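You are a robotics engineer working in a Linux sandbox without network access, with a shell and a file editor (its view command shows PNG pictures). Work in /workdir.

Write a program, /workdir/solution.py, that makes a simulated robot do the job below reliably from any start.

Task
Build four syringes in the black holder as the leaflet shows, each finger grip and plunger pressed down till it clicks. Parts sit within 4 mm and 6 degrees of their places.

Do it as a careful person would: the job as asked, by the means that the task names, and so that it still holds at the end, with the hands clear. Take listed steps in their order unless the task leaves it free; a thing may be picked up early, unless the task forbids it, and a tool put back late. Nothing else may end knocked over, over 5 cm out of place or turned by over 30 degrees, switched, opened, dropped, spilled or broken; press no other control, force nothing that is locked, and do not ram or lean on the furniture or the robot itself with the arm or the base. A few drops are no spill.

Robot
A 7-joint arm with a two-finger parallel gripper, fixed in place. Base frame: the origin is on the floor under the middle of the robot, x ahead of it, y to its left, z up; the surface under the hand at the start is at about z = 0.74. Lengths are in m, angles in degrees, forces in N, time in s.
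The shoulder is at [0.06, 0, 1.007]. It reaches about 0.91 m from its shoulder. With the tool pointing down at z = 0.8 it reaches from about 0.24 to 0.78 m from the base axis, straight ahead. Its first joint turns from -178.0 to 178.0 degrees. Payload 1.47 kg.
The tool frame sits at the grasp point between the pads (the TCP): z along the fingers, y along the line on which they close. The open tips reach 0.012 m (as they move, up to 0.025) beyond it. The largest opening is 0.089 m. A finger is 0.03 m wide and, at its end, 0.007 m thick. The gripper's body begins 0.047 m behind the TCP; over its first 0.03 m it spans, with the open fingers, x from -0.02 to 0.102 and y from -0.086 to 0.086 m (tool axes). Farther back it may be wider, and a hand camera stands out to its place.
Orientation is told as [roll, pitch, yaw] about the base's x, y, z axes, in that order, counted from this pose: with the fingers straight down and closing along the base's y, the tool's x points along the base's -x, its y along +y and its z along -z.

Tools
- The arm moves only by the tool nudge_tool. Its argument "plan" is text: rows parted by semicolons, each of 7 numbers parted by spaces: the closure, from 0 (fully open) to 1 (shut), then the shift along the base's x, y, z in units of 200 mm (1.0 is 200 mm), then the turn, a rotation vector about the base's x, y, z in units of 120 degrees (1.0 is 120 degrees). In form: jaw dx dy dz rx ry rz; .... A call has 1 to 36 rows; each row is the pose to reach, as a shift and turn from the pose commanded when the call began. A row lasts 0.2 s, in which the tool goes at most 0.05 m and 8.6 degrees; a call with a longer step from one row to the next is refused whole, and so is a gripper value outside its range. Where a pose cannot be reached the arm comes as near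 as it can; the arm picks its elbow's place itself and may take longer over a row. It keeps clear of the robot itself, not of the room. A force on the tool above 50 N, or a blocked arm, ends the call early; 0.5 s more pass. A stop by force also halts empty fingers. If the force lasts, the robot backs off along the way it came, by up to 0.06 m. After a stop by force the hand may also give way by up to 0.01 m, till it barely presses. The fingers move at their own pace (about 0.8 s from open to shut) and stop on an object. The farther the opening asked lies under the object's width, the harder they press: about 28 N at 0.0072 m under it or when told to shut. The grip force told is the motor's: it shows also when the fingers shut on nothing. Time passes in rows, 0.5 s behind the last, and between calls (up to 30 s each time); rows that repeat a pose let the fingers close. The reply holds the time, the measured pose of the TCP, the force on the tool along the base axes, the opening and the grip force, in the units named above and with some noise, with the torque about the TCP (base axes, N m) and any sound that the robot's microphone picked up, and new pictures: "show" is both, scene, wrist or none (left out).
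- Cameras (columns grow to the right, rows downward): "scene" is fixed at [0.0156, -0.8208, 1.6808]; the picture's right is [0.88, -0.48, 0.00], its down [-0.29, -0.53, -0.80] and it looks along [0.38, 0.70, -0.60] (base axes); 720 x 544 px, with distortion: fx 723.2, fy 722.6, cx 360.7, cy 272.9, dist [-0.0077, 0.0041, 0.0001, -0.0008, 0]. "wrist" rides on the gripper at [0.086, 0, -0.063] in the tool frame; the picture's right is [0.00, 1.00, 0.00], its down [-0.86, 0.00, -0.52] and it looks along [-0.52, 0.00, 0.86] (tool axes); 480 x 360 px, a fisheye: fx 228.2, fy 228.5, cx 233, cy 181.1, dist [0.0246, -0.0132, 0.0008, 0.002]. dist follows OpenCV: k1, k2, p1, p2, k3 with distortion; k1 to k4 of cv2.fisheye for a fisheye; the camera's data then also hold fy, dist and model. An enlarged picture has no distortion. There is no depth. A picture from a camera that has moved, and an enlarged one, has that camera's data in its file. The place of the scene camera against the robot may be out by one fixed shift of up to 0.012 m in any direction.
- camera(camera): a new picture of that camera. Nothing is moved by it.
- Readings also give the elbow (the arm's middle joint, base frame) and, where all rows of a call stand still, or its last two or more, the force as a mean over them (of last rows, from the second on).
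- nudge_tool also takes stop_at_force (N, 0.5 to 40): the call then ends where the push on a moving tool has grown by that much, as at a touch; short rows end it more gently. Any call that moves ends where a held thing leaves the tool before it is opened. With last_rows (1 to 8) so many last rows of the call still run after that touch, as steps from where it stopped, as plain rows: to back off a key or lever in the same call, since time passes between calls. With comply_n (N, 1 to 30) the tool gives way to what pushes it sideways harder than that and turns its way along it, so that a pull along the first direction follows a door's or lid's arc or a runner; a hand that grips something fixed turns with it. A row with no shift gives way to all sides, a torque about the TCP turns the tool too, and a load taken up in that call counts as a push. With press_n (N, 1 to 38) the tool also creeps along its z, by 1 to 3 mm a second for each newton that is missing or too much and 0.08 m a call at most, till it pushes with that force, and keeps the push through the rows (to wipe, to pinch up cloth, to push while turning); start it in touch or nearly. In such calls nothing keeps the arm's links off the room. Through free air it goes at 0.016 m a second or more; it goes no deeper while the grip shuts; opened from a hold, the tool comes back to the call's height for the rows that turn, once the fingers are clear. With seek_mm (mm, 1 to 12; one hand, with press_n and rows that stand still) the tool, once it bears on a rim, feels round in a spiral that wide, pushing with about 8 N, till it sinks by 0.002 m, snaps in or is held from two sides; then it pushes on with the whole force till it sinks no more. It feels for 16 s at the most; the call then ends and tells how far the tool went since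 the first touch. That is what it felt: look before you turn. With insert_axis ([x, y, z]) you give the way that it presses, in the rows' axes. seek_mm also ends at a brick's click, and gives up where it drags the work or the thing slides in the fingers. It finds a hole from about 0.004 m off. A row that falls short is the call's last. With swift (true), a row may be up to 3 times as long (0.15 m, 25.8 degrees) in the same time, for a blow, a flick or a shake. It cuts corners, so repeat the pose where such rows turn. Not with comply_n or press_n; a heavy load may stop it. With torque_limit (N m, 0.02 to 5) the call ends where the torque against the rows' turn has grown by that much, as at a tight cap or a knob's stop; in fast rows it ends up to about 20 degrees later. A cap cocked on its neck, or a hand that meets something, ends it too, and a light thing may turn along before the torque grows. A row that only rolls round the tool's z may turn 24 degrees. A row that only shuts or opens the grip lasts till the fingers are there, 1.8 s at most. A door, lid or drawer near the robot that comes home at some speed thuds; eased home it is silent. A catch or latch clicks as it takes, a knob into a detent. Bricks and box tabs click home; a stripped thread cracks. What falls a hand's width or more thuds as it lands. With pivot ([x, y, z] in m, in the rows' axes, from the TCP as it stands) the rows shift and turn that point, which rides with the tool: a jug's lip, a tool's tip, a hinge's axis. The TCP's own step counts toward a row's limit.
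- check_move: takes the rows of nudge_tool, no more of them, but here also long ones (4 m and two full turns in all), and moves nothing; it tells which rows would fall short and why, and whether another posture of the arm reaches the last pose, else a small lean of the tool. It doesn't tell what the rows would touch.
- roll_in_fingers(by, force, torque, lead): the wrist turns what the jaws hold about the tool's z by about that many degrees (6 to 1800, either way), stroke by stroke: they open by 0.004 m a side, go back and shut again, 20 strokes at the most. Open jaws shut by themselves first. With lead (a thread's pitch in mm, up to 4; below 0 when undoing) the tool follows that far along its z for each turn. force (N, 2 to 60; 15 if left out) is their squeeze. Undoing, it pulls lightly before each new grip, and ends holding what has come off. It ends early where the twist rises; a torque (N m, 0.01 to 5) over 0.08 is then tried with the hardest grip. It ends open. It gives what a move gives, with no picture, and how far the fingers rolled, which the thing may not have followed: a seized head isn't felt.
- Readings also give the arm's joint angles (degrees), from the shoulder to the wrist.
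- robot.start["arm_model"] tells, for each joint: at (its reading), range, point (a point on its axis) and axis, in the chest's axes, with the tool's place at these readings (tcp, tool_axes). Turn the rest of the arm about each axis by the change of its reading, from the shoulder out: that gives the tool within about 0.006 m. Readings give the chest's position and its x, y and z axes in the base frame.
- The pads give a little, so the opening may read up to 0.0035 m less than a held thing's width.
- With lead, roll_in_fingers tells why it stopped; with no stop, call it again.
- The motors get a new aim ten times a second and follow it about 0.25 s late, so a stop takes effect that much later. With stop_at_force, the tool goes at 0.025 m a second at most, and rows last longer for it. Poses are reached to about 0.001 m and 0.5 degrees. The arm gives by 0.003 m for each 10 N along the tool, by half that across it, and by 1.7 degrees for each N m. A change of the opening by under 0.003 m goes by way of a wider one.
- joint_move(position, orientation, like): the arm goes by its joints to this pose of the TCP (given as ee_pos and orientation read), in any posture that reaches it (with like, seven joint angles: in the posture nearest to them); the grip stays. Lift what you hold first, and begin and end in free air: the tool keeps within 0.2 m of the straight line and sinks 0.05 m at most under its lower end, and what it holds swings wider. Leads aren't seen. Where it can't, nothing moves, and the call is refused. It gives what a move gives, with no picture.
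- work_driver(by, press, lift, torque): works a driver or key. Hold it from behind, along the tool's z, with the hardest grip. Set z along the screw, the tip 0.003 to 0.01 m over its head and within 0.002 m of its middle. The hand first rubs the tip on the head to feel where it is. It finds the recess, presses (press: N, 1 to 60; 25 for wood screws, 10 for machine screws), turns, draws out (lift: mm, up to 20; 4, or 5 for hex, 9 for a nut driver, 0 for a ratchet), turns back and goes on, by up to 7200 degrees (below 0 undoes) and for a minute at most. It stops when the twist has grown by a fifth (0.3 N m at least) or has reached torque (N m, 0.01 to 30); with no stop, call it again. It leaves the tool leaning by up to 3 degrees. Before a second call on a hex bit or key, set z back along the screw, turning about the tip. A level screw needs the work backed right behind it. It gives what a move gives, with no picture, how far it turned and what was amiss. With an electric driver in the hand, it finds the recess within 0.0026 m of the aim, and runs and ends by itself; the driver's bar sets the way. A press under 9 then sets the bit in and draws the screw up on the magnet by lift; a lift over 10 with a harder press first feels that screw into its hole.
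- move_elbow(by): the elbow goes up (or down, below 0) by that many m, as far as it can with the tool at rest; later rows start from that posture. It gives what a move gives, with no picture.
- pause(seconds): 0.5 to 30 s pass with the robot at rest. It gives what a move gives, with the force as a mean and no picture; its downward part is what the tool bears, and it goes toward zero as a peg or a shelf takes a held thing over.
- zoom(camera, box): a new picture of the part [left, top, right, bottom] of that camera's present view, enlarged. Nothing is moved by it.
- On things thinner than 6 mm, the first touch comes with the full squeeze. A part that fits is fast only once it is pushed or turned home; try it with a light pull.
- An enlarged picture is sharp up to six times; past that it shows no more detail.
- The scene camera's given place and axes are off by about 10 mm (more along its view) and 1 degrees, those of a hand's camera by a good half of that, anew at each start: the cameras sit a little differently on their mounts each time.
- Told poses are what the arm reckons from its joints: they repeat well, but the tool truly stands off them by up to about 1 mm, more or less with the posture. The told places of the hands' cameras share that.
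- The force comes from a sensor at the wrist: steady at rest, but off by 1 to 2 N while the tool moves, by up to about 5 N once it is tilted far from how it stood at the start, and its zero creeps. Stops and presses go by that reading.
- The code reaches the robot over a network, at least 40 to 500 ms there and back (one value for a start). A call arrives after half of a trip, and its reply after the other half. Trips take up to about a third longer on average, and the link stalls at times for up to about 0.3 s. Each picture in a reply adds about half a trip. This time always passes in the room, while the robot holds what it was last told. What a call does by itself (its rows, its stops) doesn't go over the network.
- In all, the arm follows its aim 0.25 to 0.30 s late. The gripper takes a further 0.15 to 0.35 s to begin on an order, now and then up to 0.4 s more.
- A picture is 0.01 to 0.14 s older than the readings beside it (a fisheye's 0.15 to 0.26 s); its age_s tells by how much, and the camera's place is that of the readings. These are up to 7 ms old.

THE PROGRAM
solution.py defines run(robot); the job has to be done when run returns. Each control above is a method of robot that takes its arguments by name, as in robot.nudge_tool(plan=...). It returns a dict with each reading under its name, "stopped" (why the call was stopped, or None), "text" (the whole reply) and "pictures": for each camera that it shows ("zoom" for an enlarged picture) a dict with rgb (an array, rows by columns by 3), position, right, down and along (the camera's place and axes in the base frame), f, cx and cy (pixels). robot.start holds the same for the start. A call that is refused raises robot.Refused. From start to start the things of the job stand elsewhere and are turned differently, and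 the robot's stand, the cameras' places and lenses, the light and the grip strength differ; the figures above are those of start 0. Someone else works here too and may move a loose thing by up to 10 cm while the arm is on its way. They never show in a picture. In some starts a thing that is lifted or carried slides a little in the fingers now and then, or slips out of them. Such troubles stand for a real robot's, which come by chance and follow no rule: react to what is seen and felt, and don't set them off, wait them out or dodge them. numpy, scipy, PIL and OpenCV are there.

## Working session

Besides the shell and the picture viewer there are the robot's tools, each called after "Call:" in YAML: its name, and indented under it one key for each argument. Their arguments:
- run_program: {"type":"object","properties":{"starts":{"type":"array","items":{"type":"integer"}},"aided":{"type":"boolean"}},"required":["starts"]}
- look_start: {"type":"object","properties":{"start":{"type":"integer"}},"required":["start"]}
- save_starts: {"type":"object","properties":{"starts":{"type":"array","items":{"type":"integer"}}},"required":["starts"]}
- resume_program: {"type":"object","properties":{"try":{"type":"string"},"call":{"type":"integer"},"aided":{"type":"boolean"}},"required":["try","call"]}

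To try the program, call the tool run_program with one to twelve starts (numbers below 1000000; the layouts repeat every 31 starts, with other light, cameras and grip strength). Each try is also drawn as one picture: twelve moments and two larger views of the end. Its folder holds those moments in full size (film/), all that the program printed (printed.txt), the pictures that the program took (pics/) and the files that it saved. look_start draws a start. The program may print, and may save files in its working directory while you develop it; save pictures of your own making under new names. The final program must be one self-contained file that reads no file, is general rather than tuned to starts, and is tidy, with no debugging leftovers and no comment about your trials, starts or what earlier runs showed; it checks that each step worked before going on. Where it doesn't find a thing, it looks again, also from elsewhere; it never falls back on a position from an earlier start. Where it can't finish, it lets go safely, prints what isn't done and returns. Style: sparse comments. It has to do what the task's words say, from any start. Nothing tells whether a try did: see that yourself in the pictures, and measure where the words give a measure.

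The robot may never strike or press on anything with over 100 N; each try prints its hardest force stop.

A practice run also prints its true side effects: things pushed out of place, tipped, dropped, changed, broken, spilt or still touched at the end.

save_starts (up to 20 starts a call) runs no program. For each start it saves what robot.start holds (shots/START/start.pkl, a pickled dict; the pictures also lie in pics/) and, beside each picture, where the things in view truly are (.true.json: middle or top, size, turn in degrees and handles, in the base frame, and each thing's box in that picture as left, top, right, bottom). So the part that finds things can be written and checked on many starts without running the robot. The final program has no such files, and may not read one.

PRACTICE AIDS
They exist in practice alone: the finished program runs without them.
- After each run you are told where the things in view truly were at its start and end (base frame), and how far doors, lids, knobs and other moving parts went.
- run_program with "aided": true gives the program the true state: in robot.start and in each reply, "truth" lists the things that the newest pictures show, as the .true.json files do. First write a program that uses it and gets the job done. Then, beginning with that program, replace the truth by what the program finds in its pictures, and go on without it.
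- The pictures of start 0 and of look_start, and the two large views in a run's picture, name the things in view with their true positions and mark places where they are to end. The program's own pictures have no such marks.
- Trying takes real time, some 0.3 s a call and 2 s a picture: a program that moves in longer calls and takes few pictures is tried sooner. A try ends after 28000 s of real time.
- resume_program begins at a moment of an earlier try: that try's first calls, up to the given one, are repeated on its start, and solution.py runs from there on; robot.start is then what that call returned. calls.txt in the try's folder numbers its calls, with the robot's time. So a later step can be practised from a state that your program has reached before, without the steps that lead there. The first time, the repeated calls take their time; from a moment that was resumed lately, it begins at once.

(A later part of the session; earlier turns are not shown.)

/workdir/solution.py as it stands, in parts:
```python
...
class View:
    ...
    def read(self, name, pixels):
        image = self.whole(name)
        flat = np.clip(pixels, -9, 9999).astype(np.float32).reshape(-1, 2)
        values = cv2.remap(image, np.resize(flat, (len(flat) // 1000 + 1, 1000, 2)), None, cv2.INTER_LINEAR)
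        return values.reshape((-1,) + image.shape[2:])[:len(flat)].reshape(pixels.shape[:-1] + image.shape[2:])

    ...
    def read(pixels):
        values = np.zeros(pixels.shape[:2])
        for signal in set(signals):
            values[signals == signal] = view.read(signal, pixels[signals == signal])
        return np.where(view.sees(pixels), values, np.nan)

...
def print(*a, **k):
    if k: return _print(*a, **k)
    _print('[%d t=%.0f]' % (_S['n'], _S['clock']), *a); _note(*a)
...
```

```bash
cd /workdir && cat src/*.py > solution.py && wc solution.py && awk 'length>120' solution.py | head && python3 -c "import ast;ast.parse(open('solution.py').read())" && cp solution.py final_b.py && sed -n 1,420p solution.py
```

```text
 1956 11108 95564 solution.py
"""Builds four syringes in the holder: barrels, then finger grips, then plungers."""
import collections
import contextlib
import itertools
from functools import partial

import cv2
import numpy as np
from scipy.spatial.transform import Rotation

RNG = np.random.default_rng(0)
X, Y, Z = np.eye(3)
DOWN = np.diag([-1.0, 1.0, -1.0])

# Sizes in metres. A barrel's or plunger's frame sits at its tip, z along it;
# a grip's in the middle of its underside, x along its wings; the holder's on the table.
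TABLE, CEILING = 0.74, 0.16
SOCKETS = (-0.160, -0.095, 0.095, 0.160)
PLATE, SOCKET_TOP, SOCKET_R = 0.008, 0.064, 0.018
BARREL_LEN, BARREL_R, FLANGE_R = 0.107, 0.0113, 0.016
RINGS = 0.0315 + 0.00882 * np.arange(9) - 0.00025 * (np.arange(9) % 2)
GRIP_R, WING, GRIP_H, GRIP_SINK = 0.0195, 0.029, 0.010, 0.005
PLUNGER_LEN, DISC_R, PLUNGER_SEAT = 0.110, 0.0125, 0.027
MIDDLE, GRIP_MIDDLE = BARREL_LEN / 2 * Z, GRIP_H / 2 * Z
BARREL_PROFILE = np.array([(0.0, 0.003), (0.003, 0.005), (0.026, BARREL_R), (0.104, FLANGE_R), (BARREL_LEN, FLANGE_R)])
RACK_FLOOR = 0.012
LEAFLET_LEAN = np.array([0.458, 0.0, 0.889])
MAX_OPEN, MAX_LEAN, HOVER = 0.089, 1.1, 0.05
LENS = np.array([0.086, 0.0, -0.063])
MAX_STEPS, MAX_SETBACKS = 300, 20


class Trouble(Exception):
    """A step went wrong and has to be tried afresh."""


# ---------------------------------------------------------------- geometry

def unit(v):
    v = np.asarray(v, float)
    return v / (np.linalg.norm(v, axis=-1, keepdims=True) + 1e-12)


def turn(vector):
    return Rotation.from_rotvec(vector).as_matrix()


def turn_of(matrix):
    return Rotation.from_matrix(matrix).as_rotvec()


def wrap(angle):
    return (angle + np.pi) % (2 * np.pi) - np.pi


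def angle_between(a, b):
    return np.arccos(np.clip((unit(a) * unit(b)).sum(-1), -1, 1))


def frame(position=(0, 0, 0), axes=np.eye(3)):
    position, axes = np.asarray(position, float), np.asarray(axes, float)
    pose = np.zeros(np.broadcast_shapes(position.shape[:-1], axes.shape[:-2]) + (4, 4))
    pose[..., :3, :3], pose[..., :3, 3], pose[..., 3, 3] = axes, position, 1
    return pose


def axes_along(z):
    """Axes whose z is the given direction, reached by the shortest turn."""
    z = unit(z)
    side = np.cross(Z, z) + 1e-9 * X
    return turn(unit(side) * np.arctan2(np.linalg.norm(side, axis=-1), z[..., 2])[..., None])


def apply(pose, points):
    points = np.asarray(points, float)
    if points.ndim == 1:
        return pose[..., :3, :3] @ points + pose[..., :3, 3]
    return points @ np.swapaxes(pose[..., :3, :3], -1, -2) + pose[..., None, :3, 3]


def shifted(pose, shift):
    return frame(pose[..., :3, 3] + shift, pose[..., :3, :3])


def twisted(pose, twist, pivot):
    """The pose shifted by twist[:3] and turned by twist[3:] about a point of its own."""
    axes = turn(twist[..., 3:6]) @ pose[..., :3, :3]
    return frame(apply(pose, pivot) + twist[..., :3] - axes @ pivot, axes)


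def twist_between(start, goal):
    return np.append(goal[:3, 3] - start[:3, 3], turn_of(goal[:3, :3] @ start[:3, :3].T))


def backed(tool, distance):
    return tool @ frame(-distance * Z)


def heading(v):
    return np.arctan2(v[..., 1], v[..., 0])


def circle(radius, z, count=48):
    a = np.linspace(0, 2 * np.pi, count, endpoint=False)
    return np.column_stack([radius * np.cos(a), radius * np.sin(a), np.full(count, z)])


def revolved(profile, count=16):
    return np.vstack([circle(radius, level, count) for level, radius in profile])


def grid(*ticks):
    return np.stack(np.meshgrid(*ticks, indexing="ij"), -1).reshape(-1, len(ticks))


def box_points(low, high, spacing):
    """Points on the surface of a box."""
    points = grid(*[np.linspace(a, b, 1 + int(np.ceil(abs(b - a) / spacing))) for a, b in zip(low, high)])
    return points[(np.isclose(points, low) | np.isclose(points, high)).any(1)]


class Solid:
    """A box (three half sizes) or a cylinder (radius, half height) to keep clear of."""

    def __init__(self, pose, middle, half, margin):
        self.inverse = np.linalg.inv(pose @ frame(middle))
        self.half, self.margin = np.array(half, float), margin

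    def room(self, points):
        p = np.abs(self.inverse[:3, :3] @ points.T + self.inverse[:3, 3:])
        if len(self.half) == 2:
            p = np.array([np.hypot(p[0], p[1]), p[2]])
        p -= self.half[:, None]
        return np.linalg.norm(np.maximum(p, 0), axis=0) + np.minimum(p.max(0), 0) - self.margin


def room(solids, points):
    """The distance of each point from the nearest solid, up to 0.1 m."""
    flat = points.reshape(-1, 3)
    least, low, high = np.full(len(flat), 0.1), flat.min(0), flat.max(0)
    for solid in solids:
        if solid.room((low + high)[None] / 2)[0] < np.linalg.norm(high - low) / 2 + 0.1:
            least = np.minimum(least, solid.room(flat))
    return least.reshape(points.shape[:-1])


def finger_reach(width):
    """How far the fingertips stand out beyond the TCP; they swing on 55 mm links."""
    return np.sqrt(0.055 ** 2 - (0.0355 - (MAX_OPEN - width) / 2) ** 2) - 0.030


def finger_blocks(width):
    y, z = width / 2, finger_reach(width)
    blocks = [((-0.016, y, z - 0.045), (0.016, y + 0.007, z)),
              ((-0.009, y + 0.007, z - 0.045), (0.009, y + 0.015, z - 0.016)),
              ((-0.015, y + 0.003, z - 0.062), (0.015, y + 0.024, z - 0.039)),
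              ((-0.012, y + 0.015, z - 0.085), (0.012, y + 0.046, z - 0.052))]
    return blocks + [((a[0], -b[1], a[2]), (b[0], -a[1], b[2])) for a, b in blocks]


BODY_BLOCKS = [((-0.023, -0.052, -0.085), (0.023, 0.052, -0.047)),
               ((-0.033, -0.052, -0.130), (0.033, 0.052, -0.085)),
               ((-0.060, -0.030, -0.140), (-0.030, 0.030, -0.088)),
               ((0.070, -0.016, -0.092), (0.105, 0.016, -0.047)),
               ((0.030, -0.006, -0.115), (0.085, 0.006, -0.075)),
               ((-0.045, -0.045, -0.200), (0.045, 0.045, -0.130))]
BODY_POINTS = np.vstack([box_points(np.array(a) - 0.004, np.array(b) + 0.004, 0.02) for a, b in BODY_BLOCKS]
                        + [circle(r, z, 12) for r, z in ((0.06, -0.2), (0.075, -0.25), (0.06, -0.31))])


def hand_points(*widths):
    """Points on the hand, with the fingers at each of the given openings."""
    blocks = [block for width in widths for block in finger_blocks(width)]
    return np.vstack([box_points(a, b, 0.011 if b[2] > 0 else 0.018) for a, b in blocks] + [BODY_POINTS])


# ---------------------------------------------------------------- pictures

class View:
    """A picture of the hand camera. `mount` is its error: shift, turn and focal scale."""

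    def __init__(self, picture, mount, tool, width):
        self.picture, self.mount, self.tool, self.width = picture, mount, tool, width
        self.rgb = np.asarray(picture["rgb"], np.uint8)
        self.told_axes = np.column_stack([picture[k] for k in ("right", "down", "along")])
        self.focal = np.array([picture["f"], picture.get("fy", picture["f"])], float)
        self.centre = np.array([picture["cx"], picture["cy"]], float)
        self.dist = picture["dist"] if picture.get("model") == "fisheye" else None
        self.maps, self.mask = {}, "open"

    @property
    def eye(self):
        return self.picture["position"] + self.told_axes @ self.mount[:3]

    @property
    def axes(self):
        return self.told_axes @ cv2.Rodrigues(self.mount[3:6].copy())[0]

    def bent(self, angle):
        return angle * np.polyval([*self.dist[3::-1], 1], angle * angle)

    def pixel_of(self, d):
        if self.dist is None:
            plane = d[..., :2] / np.maximum(d[..., 2:], 1e-3)
        else:
            r = np.hypot(d[..., :1], d[..., 1:2]) + 1e-9
            plane = d[..., :2] / r * self.bent(np.minimum(np.arctan2(r, d[..., 2:]), 1.5))
        return plane * self.focal * (1 + self.mount[6]) + self.centre

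    def direction_of(self, pixels):
        plane = (pixels - self.centre) / (self.focal * (1 + self.mount[6]))
        if self.dist is None:
            return unit(np.concatenate([plane, np.ones_like(plane[..., :1])], -1))
        r = np.linalg.norm(plane, axis=-1, keepdims=True) + 1e-9
        angle = r * r / self.bent(r)
        return np.concatenate([plane / r * np.sin(angle), np.cos(angle)], -1)

    def project(self, points):
        return self.pixel_of((points - self.eye) @ self.axes)

    def rays(self, pixels):
        return self.direction_of(pixels) @ self.axes.T

    def on_level(self, pixels, z):
        rays = self.rays(pixels)
        return self.eye + rays * ((z - self.eye[2]) / np.minimum(rays[..., 2], -0.05))[..., None]

    def whole(self, name):
        if name not in self.maps:
            self.maps[name] = getattr(self, "map_" + name)()
        return self.maps[name]

    def read(self, name, pixels):
        image = self.whole(name)
        flat = np.clip(pixels, -9, 9999).astype(np.float32).reshape(-1, 2)
        values = cv2.remap(image, np.resize(flat, (len(flat) // 1000 + 1, 1000, 2)), None, cv2.INTER_LINEAR)
        return values.reshape((-1,) + image.shape[2:])[:len(flat)].reshape(pixels.shape[:-1] + image.shape[2:])

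    def sees(self, pixels):
        return self.read(self.mask, pixels) > 0

    def erase(self, signal, points):
        """Takes a thing that has been found out of the picture."""
        cv2.fillConvexPoly(self.whole(signal), cv2.convexHull(self.project(points).astype(np.int32)), (0, 0))

    def map_filled(self):
        filled = np.array(self.picture.get("filled", np.ones(self.rgb.shape[:2], np.uint8)), np.uint8)
        if self.dist is not None:
            filled &= cv2.circle(np.zeros_like(filled), self.centre.astype(int), int(1.07 * self.focal[0]), 1, -1)
        return filled

    def map_open(self):
        """1 where the picture shows the room, 0 on the hand and outside the lens's circle."""
        seen = self.map_filled()
        for low, high in finger_blocks(self.width) + BODY_BLOCKS[:1]:
            pixels = self.project(apply(self.tool, box_points(np.array(low) - 4e-4, np.array(high) + 4e-4, 0.01)))
            cv2.fillConvexPoly(seen, cv2.convexHull(np.clip(pixels, -2e4, 2e4).astype(np.int32)), 0)
        return cv2.erode(seen, np.ones((5, 5)), borderValue=0)

    def map_grey(self):
        pixels = self.rgb[::3, ::3][self.whole("open")[::3, ::3] > 0]
        top = pixels.max(1, initial=0)
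        grey = pixels[(pixels.min(1, initial=255) > 0.68 * top) & (top > 50) & (top < 250)]
        return np.median(grey, 0) if len(grey) > 100 else np.full(3, 128)

    def even(self, channel):
        """A colour channel relative to the picture's usual grey."""
        return cv2.GaussianBlur(self.rgb[..., channel] / np.float32(self.whole("grey")[channel]), (0, 0), 0.6)

    def warmth(self):
        red, blue = self.even(0), self.even(2)
        return (red - blue) / (red + blue + 0.15)

    def map_orange(self):
        return np.clip(self.warmth() / 0.5, 0, 1)

    def map_brown(self):
        return np.clip((self.warmth() - 0.08) / 0.2, 0, 1)

    def map_blue(self):
        return np.clip(-self.warmth() / 0.4, 0, 1)

    def map_dark(self):
        return np.clip(1 - np.maximum(self.even(0), self.even(2)), -0.1, 1)

    def map_pale(self):
        return np.log(np.minimum(self.even(0), self.even(2)) + 0.1)

    def map_edges(self):
        """Edges, as vectors at twice the angle of their normals."""
        x, y = (cv2.Sobel(np.log(self.even(0) + 0.15), -1, *order, scale=0.125) for order in ((1, 0), (0, 1)))
        return np.dstack([x * x - y * y, 2 * x * y]) * (self.whole("open") / (x * x + y * y + 0.0004))[..., None]

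    def map_lines(self):
        """Thin dark lines, told like the edges."""
        dents = cv2.morphologyEx(np.log(self.even(0) + 0.15), cv2.MORPH_BLACKHAT, np.ones((7, 7)))
        dents = cv2.GaussianBlur(dents, (0, 0), 0.9)
        xx, yy, xy = (cv2.Sobel(dents, -1, *order, scale=-0.25) for order in ((2, 0), (0, 2), (1, 1)))
        lines = np.dstack([xx - yy, 2 * xy])
        lines *= ((xx + yy > 0) * self.whole("open") / (np.hypot(xx - yy, 2 * xy) + 0.03))[..., None]
        return lines

    def map_wide_lines(self):
        return cv2.GaussianBlur(self.whole("lines"), (0, 0), 1.5) * 1.8


def stitched(whole, tiles, scale):
    """The enlarged tiles of one fisheye view, joined to a sharper fisheye view."""
    size = tuple(int(n * scale) for n in whole.rgb.shape[1::-1])
    rays = whole.rays(np.dstack(np.indices(whole.rgb.shape[:2])[::-1]).astype(float))
    total, weight = np.zeros(size[::-1] + (3,), np.uint8), np.zeros(size[::-1], np.float32)
    for tile in sorted(tiles, key=lambda tile: tile.focal[0]):
        pixels = tile.pixel_of(rays @ tile.axes).astype(np.float32)
        inside = (pixels > 0).all(2) & (pixels < tile.rgb.shape[1::-1]).all(2)
        coarse = cv2.remap(tile.rgb, pixels, None, cv2.INTER_LINEAR)
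        gain = np.median((whole.rgb[inside] + 1.0) / (coarse[inside] + 1.0), 0)
        left, top, width, height = cv2.boundingRect(inside.astype(np.uint8))
        pixels = cv2.resize(pixels[top:top + height, left:left + width], None, fx=scale, fy=scale)
        part = np.s_[top * scale:(top + height) * scale, left * scale:(left + width) * scale]
        depth = np.minimum(pixels - 2, np.float32(tile.rgb.shape[1::-1]) - 3 - pixels).min(2)
        share = np.where(weight[part] > 0, np.clip(depth / 20, 0, 1), depth > 0).astype(np.float32)
        evened = np.clip(tile.rgb * gain, 0, 255).astype(np.uint8)
        total[part] = cv2.blendLinear(cv2.remap(evened, pixels, None, cv2.INTER_CUBIC), total[part], share, 1 - share)
        weight[part] += share
    (f, fy), (cx, cy) = whole.focal * scale, (whole.centre + 0.5) * scale - 0.5
    picture = dict(whole.picture, rgb=total, f=f, fy=fy, cx=cx, cy=cy, filled=weight > 0)
    return View(picture, whole.mount, whole.tool, whole.width)


# ---------------------------------------------------------------- searching by score

def climb(score, pose, spread, pivot, rounds=12, count=200, shrink=0.75):
    """Random search round a pose, in shrinking steps."""
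    spread, best = np.array(spread, float), score(pose[None])[0]
    for _ in range(rounds):
        twists = RNG.normal(size=(count, 6)) * spread * RNG.uniform(0.2, 1, (count, 1))
        trials = twisted(pose, twists, pivot)
        values = score(trials)
        mean = twisted(pose, twists[np.argsort(-values)[:count // 20]].mean(0), pivot)
        for trial, value in ((trials[values.argmax()], values.max()), (mean, score(mean[None])[0])):
            if value > best:
                pose, best = trial, value
        spread *= shrink
    return pose, best


def distinct(finds, pivot, apart, least):
    kept = []
    for pose, value in sorted(finds, key=lambda find: -find[1]):
        if value > least and all(np.linalg.norm(apply(pose, pivot) - apply(p, pivot)) > apart for p, _ in kept):
            kept.append((pose, value))
    return kept


def search(score, seeds, spread, pivot, apart, starts, least, **effort):
    """Climbs from the best seeds; gives (pose, score) of the distinct finds, best first."""
    if not len(seeds):
        return []
    values = np.concatenate([score(seeds[i:i + 1000]) for i in range(0, len(seeds), 1000)])
    places, finds = apply(seeds, pivot), []
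    while len(finds) < starts and np.isfinite(values.max()):
        i = values.argmax()
        finds.append(climb(score, seeds[i], spread, pivot, **effort))
        values[np.linalg.norm(places - places[i], axis=1) < apart / 2] = -np.inf
    return distinct(finds, pivot, apart, least)


def sifted(finds, score, views, signal, hull, least=0.15):
    """The finds that still score when the better ones are taken out of the pictures."""
    kept = []
    while finds and finds[0][1] > least:
        kept.append(finds[0])
        for view in views:
            view.erase(signal, apply(kept[-1][0], hull))
        finds = sorted(((pose, score(pose[None])[0]) for pose, _ in finds[1:]), key=lambda find: -find[1])
    for view in views:
        view.maps.clear()
    return kept


def contrast(views, signal, inner, outer):
    """Scores poses by how much more of a signal their inner probes show than their outer ones."""
    probes = np.vstack([inner, outer])

    def score(poses):
        points = apply(poses, probes)
        total = weight = 0
        for view in views:
            pixels = view.project(points)
            values, seen = view.read(signal, pixels), view.sees(pixels)
            seen = seen[:, :len(inner)] & seen[:, len(inner):]
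            total = total + (seen * np.clip(values[:, :len(inner)] - values[:, len(inner):], -0.6, 0.6)).sum(1)
            weight = weight + seen.sum(1)
        return total / (weight + 0.3 * len(inner))
    return score


def spots(views, signal, least, z, count):
    """Random places on a level where the views show a signal."""
    places = [np.zeros((0, 3))]
    for view in views:
        rows, columns = np.nonzero((view.whole(signal) > least) & (view.whole("open") > 0))
        places.append(view.on_level(np.column_stack([columns, rows]).astype(float), z))
    places = np.vstack(places)
    places = places[(np.hypot(places[:, 0], places[:, 1]) < 1.25) & (places[:, 0] > 0.1)]
    return places[RNG.integers(len(places), size=count)] if len(places) else places


def flat_seeds(places, anchors):
    """Level poses, turned at random, with one of their anchors on each place."""
    axes = turn(RNG.uniform(-np.pi, np.pi, (len(places), 1)) * Z)
    anchors = np.asarray(anchors, float)[RNG.integers(len(anchors), size=len(places))]
    return frame(places - (axes @ anchors[..., None])[..., 0], axes)


# ---------------------------------------------------------------- fitting outlines

def rounded_box(low, high, radius):
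    ways = unit([w for w in itertools.product((-1, 0, 1), repeat=3) if any(w)])
    corners = box_points(np.array(low) + radius, np.array(high) - radius, 1)
```

```bash
cd /workdir && cat > unused.py <<'E'
import ast,re,collections
s=open('solution.py').read()
t=ast.parse(s)
defs=[]
for n in ast.walk(t):
    if isinstance(n,(ast.FunctionDef,ast.ClassDef)): defs.append(n.name)
for n in t.body:
    if isinstance(n,ast.Assign):
        for x in ast.walk(n.targets[0]):
            if isinstance(x,ast.Name): defs.append(x.id)
    if isinstance(n,(ast.Import,ast.ImportFrom)):
        defs+= [a.asname or a.name for a in n.names]
for d in defs:
    if len(re.findall(r'\b'+d+r'\b',s))<2 and not d.startswith('__'): print('unused',d)
for f in ast.walk(t):
    if isinstance(f,ast.FunctionDef):
        st={x.id for x in ast.walk(f) if isinstance(x,ast.Name) and isinstance(x.ctx,ast.Store)}
        ld={x.id for x in ast.walk(f) if isinstance(x,ast.Name) and isinstance(x.ctx,ast.Load)}
        args={a.arg for a in f.args.args}-{'self'}
        u=(st|args)-ld-{'_'}
        if u: print(f.name,u)
E
python3 unused.py; grep -n "open(\|truth\|imwrite\|pickle\|print(" solution.py; sed -n 420,800p solution.py
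```

```text
unused run
unused map_open
unused map_grey
unused map_orange
unused map_brown
unused map_blue
unused map_dark
unused map_pale
unused map_edges
unused map_lines
unused map_wide_lines
orient {'views'}
find {'views'}
fit_seated {'table'}
find {'sharp'}
ups {'hold'}
find {'sharp'}
252:    def map_open(self):
1924:            print(f"Setback: {trouble}.")
1950:        print("Not done: " + "; ".join(faults) + "." if faults else "All four syringes are built.")
    corners = box_points(np.array(low) + radius, np.array(high) - radius, 1)
    return (corners[:, None] + radius * ways).reshape(-1, 3)


def cylinder(radius, low, high):
    return np.vstack([circle(radius, low), circle(radius, high)])


HOLDER_SHAPE = [(cylinder(SOCKET_R, PLATE, SOCKET_TOP) + y * Y, "dark") for y in SOCKETS]
GRIP_SHAPE = [(cylinder(GRIP_R, 0, GRIP_H), "orange")] + [
    (rounded_box((0.0185, -0.0078, 0), (WING, 0.0078, GRIP_H), 0.0015) * (side, 1, 1), "orange") for side in (1, -1)]
PLUNGER_SHAPE, PLUNGER_HEAD = (
    [(cylinder(DISC_R - 0.0004, PLUNGER_LEN - 0.003, PLUNGER_LEN), "blue"),
     (np.vstack([box_points((-x, -y, foot), (x, y, PLUNGER_LEN - 0.003), 1)
                 for x, y in ((0.0068, 0.001), (0.001, 0.0068))]), "blue")] for foot in (0.014, 0.087))
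PLUNGER_SHAPE.append((cylinder(0.00925, 0.001, 0.012), "dark"))
GRIP_HULL = np.vstack([cylinder(GRIP_R, 0, GRIP_H)[::3], box_points((-WING, -0.008, 0), (WING, 0.008, GRIP_H), 1)])
PLUNGER_HULL = revolved([(0, 0.007), (0.004, 0.009), (0.05, 0.008), (0.107, DISC_R), (PLUNGER_LEN, DISC_R)])


def outline(view, shape, pose):
    """Points of a shape on its outline in a view, their normals in the picture and their signals."""
    pixels = [view.project(apply(pose, points)).astype(np.float32) for points, _ in shape]
    hulls = [cv2.convexHull(p, returnPoints=False)[:, 0] for p in pixels]
    parts = []
    for k, ((points, signal), hull) in enumerate(zip(shape, hulls)):
        loop = np.append(hull, hull[0])
        along = np.append(0, np.cumsum(np.linalg.norm(np.diff(pixels[k][loop], axis=0), axis=1)))
        at = np.interp(np.linspace(0, along[-1], int(np.clip(along[-1] / 5, 12, 120)), endpoint=False),
                       along, np.arange(len(loop)))
        first, share = at.astype(int), (at % 1)[:, None]
        own = points[loop[first]] * (1 - share) + points[loop[first + 1]] * share
        normal = unit(pixels[k][loop[first + 1]] - pixels[k][loop[first]]) @ [[0, -1], [1, 0]]
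        middle = view.project(apply(pose, own))
        free = view.sees(middle - 3 * normal)
        for other in set(range(len(shape))) - {k}:
            free &= np.array([cv2.pointPolygonTest(pixels[other][hulls[other]], tuple(p), True) < -3 for p in middle])
        parts.append((own[free], normal[free], np.full(free.sum(), signal)))
    return [np.concatenate(column) for column in zip(*parts)]


def trace(view, shape, pose, reach):
    """Finds the picture's edges within `reach` metres of a shape's outline.

    Gives the outline's own points, their normals, the edge pixels and which were found.
    """
    own, normal, signals = outline(view, shape, pose)
    if not len(own):
        return own, normal, normal, np.zeros(0, bool)
    middle = view.project(apply(pose, own))
    scale = view.focal[0] / np.linalg.norm(apply(pose, own.mean(0)) - view.eye)

    def read(pixels):
        values = np.zeros(pixels.shape[:2])
        for signal in set(signals):
            values[signals == signal] = view.read(signal, pixels[signals == signal])
        return np.where(view.sees(pixels), values, np.nan)

    if reach > 0.004:
        ticks = np.arange(-reach, reach, 0.001) * scale
        shifts = grid(ticks, ticks)
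        inner, outer = (read((middle + side * 0.0015 * scale * normal)[:, None] + shifts) for side in (-1, 1))
        middle, reach = middle + shifts[np.nansum(np.clip(inner - outer, -0.4, 0.4), 0).argmax()], 0.003
    steps = np.arange(-max(3, round(reach * scale)), max(3, round(reach * scale)) + 0.1, 0.5)
    values = read(middle[:, None] + steps[:, None] * normal[:, None])
    fall = np.nan_to_num(values[:, :-4] - values[:, 4:])
    best = (fall * (1 - 0.3 * np.abs(steps[2:-2]) / steps[-1]))[:, 1:-1].argmax(1) + 1
    a, b, c = (fall[np.arange(len(best)), best + d] for d in (-1, 0, 1))
    offset = steps[best + 2] + 0.25 * np.clip((c - a) / np.maximum(2 * b - a - c, 1e-6), -1, 1)
    return own, normal, middle + offset[:, None] * normal, b > 0.07


def fit_outline(views, shape, pose, spread, reaches=(0.008, 0.003, 0.003, 0.0015, 0.001, 0.001), mount_spread=None):
    """Fits a pose, and if asked the camera's mount, to the edges in the views.

    `spread` is how far each may be from the guess. Gives the pose and the share of its outline that fits.
    """
    pivot, mount = np.vstack([points for points, _ in shape]).mean(0), views[0].mount
    spread = np.concatenate([spread, [] if mount_spread is None else mount_spread])
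    x = np.concatenate([np.zeros(6), mount])[:len(spread)]

    def misfits(x, traces):
        mount[:len(x) - 6] = x[6:]
        moved, parts = twisted(pose, x, pivot), []
        for view, (own, normal, edge, _) in zip(views, traces):
            points = apply(moved, own)
            size = np.linalg.norm(points - view.eye, axis=1) / view.focal[0]
            parts.append(((view.project(points) - edge) * normal).sum(1) * size)
        return np.concatenate(parts)

    for reach in reaches:
        traces = [trace(view, shape, twisted(pose, x, pivot), reach) for view in views]
        found = np.concatenate([t[3] for t in traces])
        for _ in range(3):
            errors = misfits(x, traces)
            slopes = np.column_stack([(misfits(x + 1e-5 * e, traces) - errors) / 1e-5 for e in np.eye(len(x))])
            weights = found / (1 + (4 * errors / reach) ** 2) ** 2 / 0.001 ** 2
            x = x - np.linalg.solve(slopes.T * weights @ slopes + np.diag(spread ** -2),
                                    slopes.T * weights @ errors + x / spread ** 2)
    good = found & (np.abs(misfits(x, traces)) < 0.0007)
    return twisted(pose, x, pivot), good.sum() / max(len(good), 40)


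# ---------------------------------------------------------------- finding things

FLAT = np.array([0.008, 0.008, 0, 0, 0, 0.08])


def arcs(poses, eye, levels, radius, degrees):
    """Points on circles round the poses' z axes; 0 degrees faces the eye."""
    tip, axis, angles = poses[:, :3, 3], poses[:, :3, 2], np.radians(degrees)[:, None]
    side = unit(np.cross(axis, eye - tip))
    around = np.cos(angles) * np.cross(side, axis)[:, None] + np.sin(angles) * side[:, None]
    return tip[:, None, None] + np.reshape(levels, (-1, 1, 1)) * axis[:, None, None] + radius * around[:, None]


def round_contrast(views, signal, probes):
    """Scores the poses of a round thing; each probe is levels, inner radius, outer radius and angles."""
    def score(poses):
        total = weight = 0
        for view, (levels, inside, outside, degrees) in itertools.product(views, probes):
            inner, outer = (view.project(arcs(poses, view.eye, levels, r, degrees)) for r in (inside, outside))
            seen = view.sees(inner) & view.sees(outer)
            total = total + (seen * np.minimum(view.read(signal, inner) - view.read(signal, outer), 0.6)).sum((1, 2))
            weight = weight + seen.sum((1, 2))
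        return total / (weight + 6)
    return score


def find_holder(views, table):
    """The holder's pose with x away from the robot, and how plainly all its sockets show."""
    socket = round_contrast(views, "dark", ((PLATE, 0.011, 0.027, (-80, -40, 0, 40, 80)),
                                            (0.036, 0.011, 0.027, (-90, 90)),
                                            (SOCKET_TOP, 0.011, 0.027, (100, 140, 180, 220, 260))))

    def score(poses):
        each = np.array([socket(poses @ frame(y * Y)) for y in SOCKETS])
        return (each.mean(0) + each.min(0)) / 2

    seeds = flat_seeds(spots(views, "dark", 0.5, table + 0.04, 150000), [(0, y, 0.04) for y in SOCKETS])
    reach = np.linalg.norm(seeds[:, :2, 3], axis=1)
    seeds = seeds[(reach > 0.35) & (reach < 0.9) & (angle_between(seeds[:, :2, 0], seeds[:, :2, 3]) < 1)][:12000]
    finds = search(score, seeds, FLAT * (1, 1, 1, 1, 1, 0.5), 0 * Z, 0.03, 8, 0, rounds=8, count=100)
    return finds[0] if finds else (None, 0)


def scatter(holder, low, high, turns, count):
    """Random level poses in a stretch of the table, given in the holder's frame."""
    places = np.column_stack([RNG.uniform(low, high, (count, 2)), np.zeros(count)])
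    return holder @ frame(places, turn(RNG.uniform(-turns, turns, (count, 1)) * Z))


def find_leaflet(views, holder):
    """The frame in the middle of the leaflet's lower edge, x towards its back."""
    def edges(step):
        points = [(y, step) for y in np.linspace(-0.19, 0.19, 12)]
        points += [(side * (0.21 - step), up) for side in (-1, 1) for up in np.linspace(0.02, 0.16, 5)]
        return np.array([y * Y + up * LEAFLET_LEAN for y, up in points])
    rough, fine = (contrast(views, "pale", edges(step), edges(-step)) for step in (0.01, 0.004))
    seeds, spread = scatter(holder, (0.03, -0.25), (0.33, 0.3), 0.6, 20000), FLAT * (1, 1, 1, 1, 1, 0.5)
    return [climb(fine, pose, spread / 2, 0 * Z) for pose, _ in search(rough, seeds, spread, 0 * Z, 0.05, 5, 0.1)[:1]]


def find_stand(views, holder):
    holes = np.array([(0, y, 0.055) for y in (-0.075, -0.025, 0.025, 0.075)])
    steps = [(x, y, 0) for x in (-0.015, 0.015) for y in (-0.013, 0.013)]
    inner = np.array([hole + step for hole in holes for step in steps] * 2)
    outer = np.vstack([np.repeat(holes, 4, axis=0), inner[:16] * (2.2, 1, 1)])
    seeds = flat_seeds(spots(views, "pale", 0.25, holder[2, 3] + 0.055, 30000), inner)
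    return search(contrast(views, "pale", inner, outer), seeds, FLAT * 0.7, 0 * Z, 0.04, 12, 0.12)[:1]


def find_cases(views, holder):
    edge = np.array([(-0.07, y, 0.0) for y in np.linspace(-0.11, 0.11, 6)]
                    + [(x, side * 0.125, 0.0) for x in (-0.05, -0.02, 0.01) for side in (-1, 1)])
    outward = np.where(edge[:, :1] < -0.06, -X, np.sign(edge[:, 1:2]) * Y)
    inner = np.vstack([edge - 0.01 * outward + 0.01 * Z, edge[6:] - 0.01 * outward[6:] + 0.08 * Z])
    outer = np.vstack([edge + 0.01 * outward, edge[6:] + 0.015 * outward[6:] + 0.085 * Z])
    seeds = scatter(holder, (0.2, -0.55), (0.45, 0.65), 0.5, 20000)
    return search(contrast(views, "brown", inner, outer), seeds, FLAT, 0 * Z, 0.24, 6, 0.2)[:2]


def grip_score(views, table=None):
    """Scores poses by the orange on a grip's ring and wings and inside its outline, against that outside."""
    ways = circle(1, 0, 16)[:, :2]
    wings = np.outer((-0.025, -0.022, -0.018, 0.018, 0.022, 0.025), X) + GRIP_MIDDLE
    core = np.vstack([circle(0.015, 0.0075, 10), wings])

    def score(poses):
        hull, total, weight = apply(poses, GRIP_HULL), 0, 0
        for view in views:
            pixels = view.project(hull)
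            rim = np.take_along_axis(pixels, (pixels @ ways.T).argmax(1)[..., None], 1)
            step = ways * (0.003 * view.focal[0] / np.linalg.norm(poses[:, :3, 3] - view.eye, axis=1))[:, None, None]
            outer = rim + 1.3 * step
            for inner in (rim - step, view.project(apply(poses, core))):
                seen = view.sees(inner) & view.sees(outer)
                total = total + (seen * np.minimum(view.read("orange", inner) - view.read("orange", outer), 0.6)).sum(1)
                weight = weight + seen.sum(1)
        gap = 0 if table is None else np.abs(hull[..., 2].min(1) - table - 0.003)
        return total / (weight + 10) - 20 * np.maximum(gap - 0.005, 0)
    return score


def find_grips(views, table, wanted, starts=16):
    """Grips that lie flat and, given several views, those that stand on edge or lean on something."""
    def finds(seeds, rise, lean):
        return search(score, seeds[wanted(seeds[:, :3, 3])], (0.004, 0.004, rise, lean, lean, 0.3), GRIP_MIDDLE,
                      0.025, starts, 0.15, rounds=9, count=100)

    score = grip_score(views, table)
    found = finds(flat_seeds(spots(views, "orange", 0.6, table + GRIP_H, 8000), circle(0.015, GRIP_H)), 0.001, 0)
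    places = spots(views, "orange", 0.6, table + 0.022, 12000)
    if len(views) > 1 and len(places):
        yaw, tilt, spin = RNG.uniform((0, 0.1, 0), (2 * np.pi, 3, np.pi), places.shape).T[..., None]
        seeds = frame(RNG.normal(places, 0.008), turn(yaw * Z) @ turn(np.minimum(tilt, np.pi / 2) * X) @ turn(spin * Z))
        seeds[:, 2, 3] = table - (seeds[:, 2, :3] @ GRIP_HULL.T).min(1)
        found += [(pose, value - 0.04) for pose, value in finds(seeds, 0.004, 0.25)]
    return sifted(distinct(found, GRIP_MIDDLE, 0.02, 0.15), score, views, "orange", GRIP_HULL)


def underhang(axes, profile):
    """How far the lowest point of a round part lies below its tip."""
    upness = axes[..., 2:]
    return (profile[:, 1] * np.sqrt(np.maximum(1 - upness ** 2, 0)) - profile[:, 0] * upness).max(-1)


def drawn(view, signal, curves):
    """How well each point of the curves lies on a thin dark line."""
    pixels = view.project(curves)
    (x, y), lines = np.moveaxis(unit(np.gradient(pixels, axis=2)), -1, 0), view.read(signal, pixels)
    return lines[..., 0] * (y * y - x * x) - 2 * lines[..., 1] * x * y


def flange_score(view, poses):
    """How well the rim and the bore of a barrel's flange lie on edges."""
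    def fit(radius):
        rims = arcs(poses, view.eye, BARREL_LEN - 0.001, radius, np.arange(0, 360, 12))
        return drawn(view, "edges", rims).mean((1, 2))
    return (fit(0.0158) + fit(0.0098) - fit(0.0175) - fit(0.0075)) / 2


def barrel_score(views, signal="lines", table=None, count=9):
    """Scores poses by a barrel's printed rings, the rim of its flange and its dark cap."""
    def score(poses):
        total = 0
        for view in views:
            rings = drawn(view, signal, arcs(poses, view.eye, RINGS, BARREL_R, np.linspace(-60, 60, count))).mean(2)
            value = 0.5 * rings.mean(1) + 0.5 * np.sort(rings, 1)[:, 1:6].mean(1)
            if count > 3:
                rim = drawn(view, signal, arcs(poses, view.eye, 0.1064, 0.0153, np.arange(0, 360, 18)))
                cap = view.read("dark", view.project(arcs(poses, view.eye, (0.003, 0.006), 0.0085, (-90, 90))))
                core = view.read("dark", view.project(arcs(poses, view.eye, (0.003, 0.006), 0.003, (-60, 60))))
                value += 0.3 * rim.mean((1, 2)) + 0.3 * np.clip(core - cap, -0.1, 0.3).mean((1, 2))
            ends = view.project(apply(poses, RINGS[[0, -1], None] * Z))
            total = total + value * np.clip(np.linalg.norm(ends[:, 0] - ends[:, 1], axis=1) / 20 - 1.6, 0, 1)
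            if signal == "lines":
                total = total + 0.5 * flange_score(view, poses)
        if table is None:
            return total / len(views)
        gap = poses[:, 2, 3] - underhang(poses[:, :3, 2], BARREL_PROFILE) - table
        return total / len(views) - 20 * np.maximum(np.abs(gap - 0.0045) - 0.006, 0)
    return score


def barrel_seeds(view, table, count, wanted):
    """Resting barrels with one of their thick rings on a dark line of the picture."""
    lines = view.whole("lines")
    pixels = np.argwhere(cv2.magnitude(lines[..., 0], lines[..., 1]) > 0.3)[:, ::-1].astype(float)
    pixels = pixels[wanted(view.on_level(pixels, table + 0.01)) | wanted(view.on_level(pixels, table + 0.08))]
    if not len(pixels):
        return np.zeros((0, 4, 4))
    pixels = pixels[RNG.integers(len(pixels), size=count)]
    line = view.read("lines", pixels)
    angle = np.arctan2(line[:, 1], line[:, 0]) / 2
    ray = view.rays(pixels)
    across = unit(np.cross(ray, view.rays(pixels + np.column_stack([np.cos(angle), np.sin(angle)]))))
    level = unit(np.cross(across, Z)) * RNG.choice((-1, 1), (count, 1))
    steep = unit(Z - across * across[:, 2:])
    kind = RNG.uniform(size=(count, 1))
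    slope = np.where(kind < 0.45, RNG.normal(0.02, 0.04, kind.shape), RNG.uniform(0, np.pi / 2, kind.shape))
    axis = np.where((kind > 0.8) & (np.abs(across[:, 2:]) < 0.2), Z, np.cos(slope) * level + np.sin(slope) * steep)
    front = unit(np.cross(np.cross(axis, -ray), axis))
    offset = RNG.choice(RINGS[::2], (count, 1)) * axis + BARREL_R * front
    height = table + RNG.choice((0, 0, PLATE), count) + underhang(axis, BARREL_PROFILE) + offset[:, 2]
    seeds = frame(view.on_level(pixels, height) - offset, axes_along(axis))
    return seeds[wanted(apply(seeds, MIDDLE))]


def settle_barrel(views, pose, table=None, tries=1):
    """Refines a pose, minding that the rings also fit when shifted or, at rest, end for end."""
    wide, fine = barrel_score(views, "wide_lines", table), barrel_score(views, "lines", table)

    def refined(pose):
        pose = climb(wide, pose, (0.003,) * 3 + (0.04,) * 3, MIDDLE, 8)[0]
        return climb(fine, pose, (0.001,) * 3 + (0.012,) * 3, MIDDLE, 10)

    finds = [refined(pose)] if tries > 1 else []
    pose = finds[0][0] if finds else pose
    ends = [pose] + [pose @ frame((RINGS[0] + RINGS[-1]) * Z, turn(np.pi * X))] * (table is not None)
    trials = np.array([end @ frame(k * (RINGS[2] - RINGS[0]) / 2 * Z) for end in ends for k in range(-4, 5)])
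    finds += [refined(trial) for trial in trials[np.argsort(-barrel_score(views, "wide_lines")(trials))[:tries]]]
    return max(finds, key=lambda find: find[1])


def seated_barrel(view, upright_pose):
    """How a barrel leans in its socket, and how plainly its flange shows."""
    leans = np.array([(x, y, 0) for x, y in itertools.product(np.arange(-0.06, 0.06, 0.003), repeat=2)])
    poses = upright_pose @ frame(axes=turn(leans))
    scores = flange_score(view, poses) - 20 * (leans ** 2).sum(1)
    return poses[scores.argmax()], scores.max()


def find_barrels(views, table, wanted, count=150000, starts=40):
    """(pose, score) of the barrels that rest at wanted places, best first."""
    quick, seeds = barrel_score(views, "wide_lines", count=3), []
    for view in views * (count // 10000 // len(views)):
        some = barrel_seeds(view, table, 10000, wanted)
        if len(some):
            seeds.append(some[np.argsort(-quick(some))[:300]])
    if not seeds:
        return []
    finds = search(barrel_score(views, "wide_lines", table), np.concatenate(seeds), (0.003,) * 3 + (0.05,) * 3, MIDDLE,
                   0.025, starts, 0.1, rounds=8, count=100)
    finds = distinct([settle_barrel(views, pose, table) for pose, _ in finds[:14]], MIDDLE, 0.018, 0.15)
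    return sifted(finds, barrel_score(views, "lines", table), views, "lines", revolved(BARREL_PROFILE[2:] * (1, 1.1)))


def plunger_score(views):
    return round_contrast(views, "blue", ((np.linspace(0.035, 0.085, 5), 0.002, 0.013, (-90, 90)),
                                          (0.109, 0.008, 0.017, np.linspace(80, 280, 10))))


def find_plungers(views, table, wanted):
    """Plungers that stand in their rack or on the table, or lie on it."""
    def score(poses):
        return plunger_score(views)(poses) * np.where(poses[:, 2, 2] > 0.98, 1.4, 1)

    slide = (0.004, 0.004, 0, 0, 0, 0)
    groups = [(frame(spots(views, "blue", 0.5, table + level + PLUNGER_LEN, 6000) - PLUNGER_LEN * Z), slide)
              for level in (RACK_FLOOR, 0)]
    stem = np.outer(np.linspace(0.03, 0.11, 9), X) + 0.002 * Z
    lying = flat_seeds(spots(views, "blue", 0.5, table + 0.011, 12000), stem)
    groups.append((lying @ frame(axes=turn((np.pi / 2 - 0.035) * Y)), (0.004, 0.004, 0.001, 0.02, 0.02, 0.1)))
    finds = [find for seeds, spread in groups for find in search(
        score, seeds[wanted(apply(seeds, MIDDLE))], spread, MIDDLE, 0.03, 16, 0.15, rounds=8, count=100)]
    return sifted(distinct(finds, MIDDLE, 0.025, 0.15), score, views, "blue", PLUNGER_HULL)


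# ---------------------------------------------------------------- the arm

def upright(yaw, tilt=0.0):
    """Tool axes: fingers down, the camera looking towards `yaw`; tilt raises the camera's side."""
    return turn(yaw * Z) @ turn(tilt * Y) @ DOWN


def lean_and_yaw(axes):
    lean = axes_along(-axes[..., 2])
    return turn_of(lean), heading((np.swapaxes(lean, -1, -2) @ axes @ DOWN)[..., 0])


class Kinematics:
    def __init__(self, start):
        model, chest = start["arm_model"], frame(start["chest position"], np.transpose(start["chest axes"]))
        self.rest, self.limits = np.radians(model["at"]), np.radians(model["range"])
        self.points, self.axes = apply(chest, model["point"]), unit(model["axis"]) @ chest[:3, :3].T
        self.tool = chest @ frame(model["tcp"], Rotation.from_matrix(np.transpose(model["tool_axes"])).as_matrix())
        self.shoulder = self.points[1]
        self.wrist = apply(np.linalg.inv(self.tool), self.points[6])
        self.span = np.linalg.norm(np.diff(self.points[[1, 3, 5]], axis=0), axis=1).sum() + 0.07

    def forward(self, joints):
        chain = [frame()]
        for link in frame(self.points, turn(self.axes * (joints - self.rest)[:, None])) @ frame(-self.points):
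            chain.append(chain[-1] @ link)
        before = np.array(chain[:-1])
        axes = (before[:, :3, :3] @ self.axes[..., None])[..., 0]
        points = (before[:, :3, :3] @ self.points[..., None])[..., 0] + before[:, :3, 3]
        return chain[-1] @ self.tool, points, axes

    def bearing(self, pose):
```

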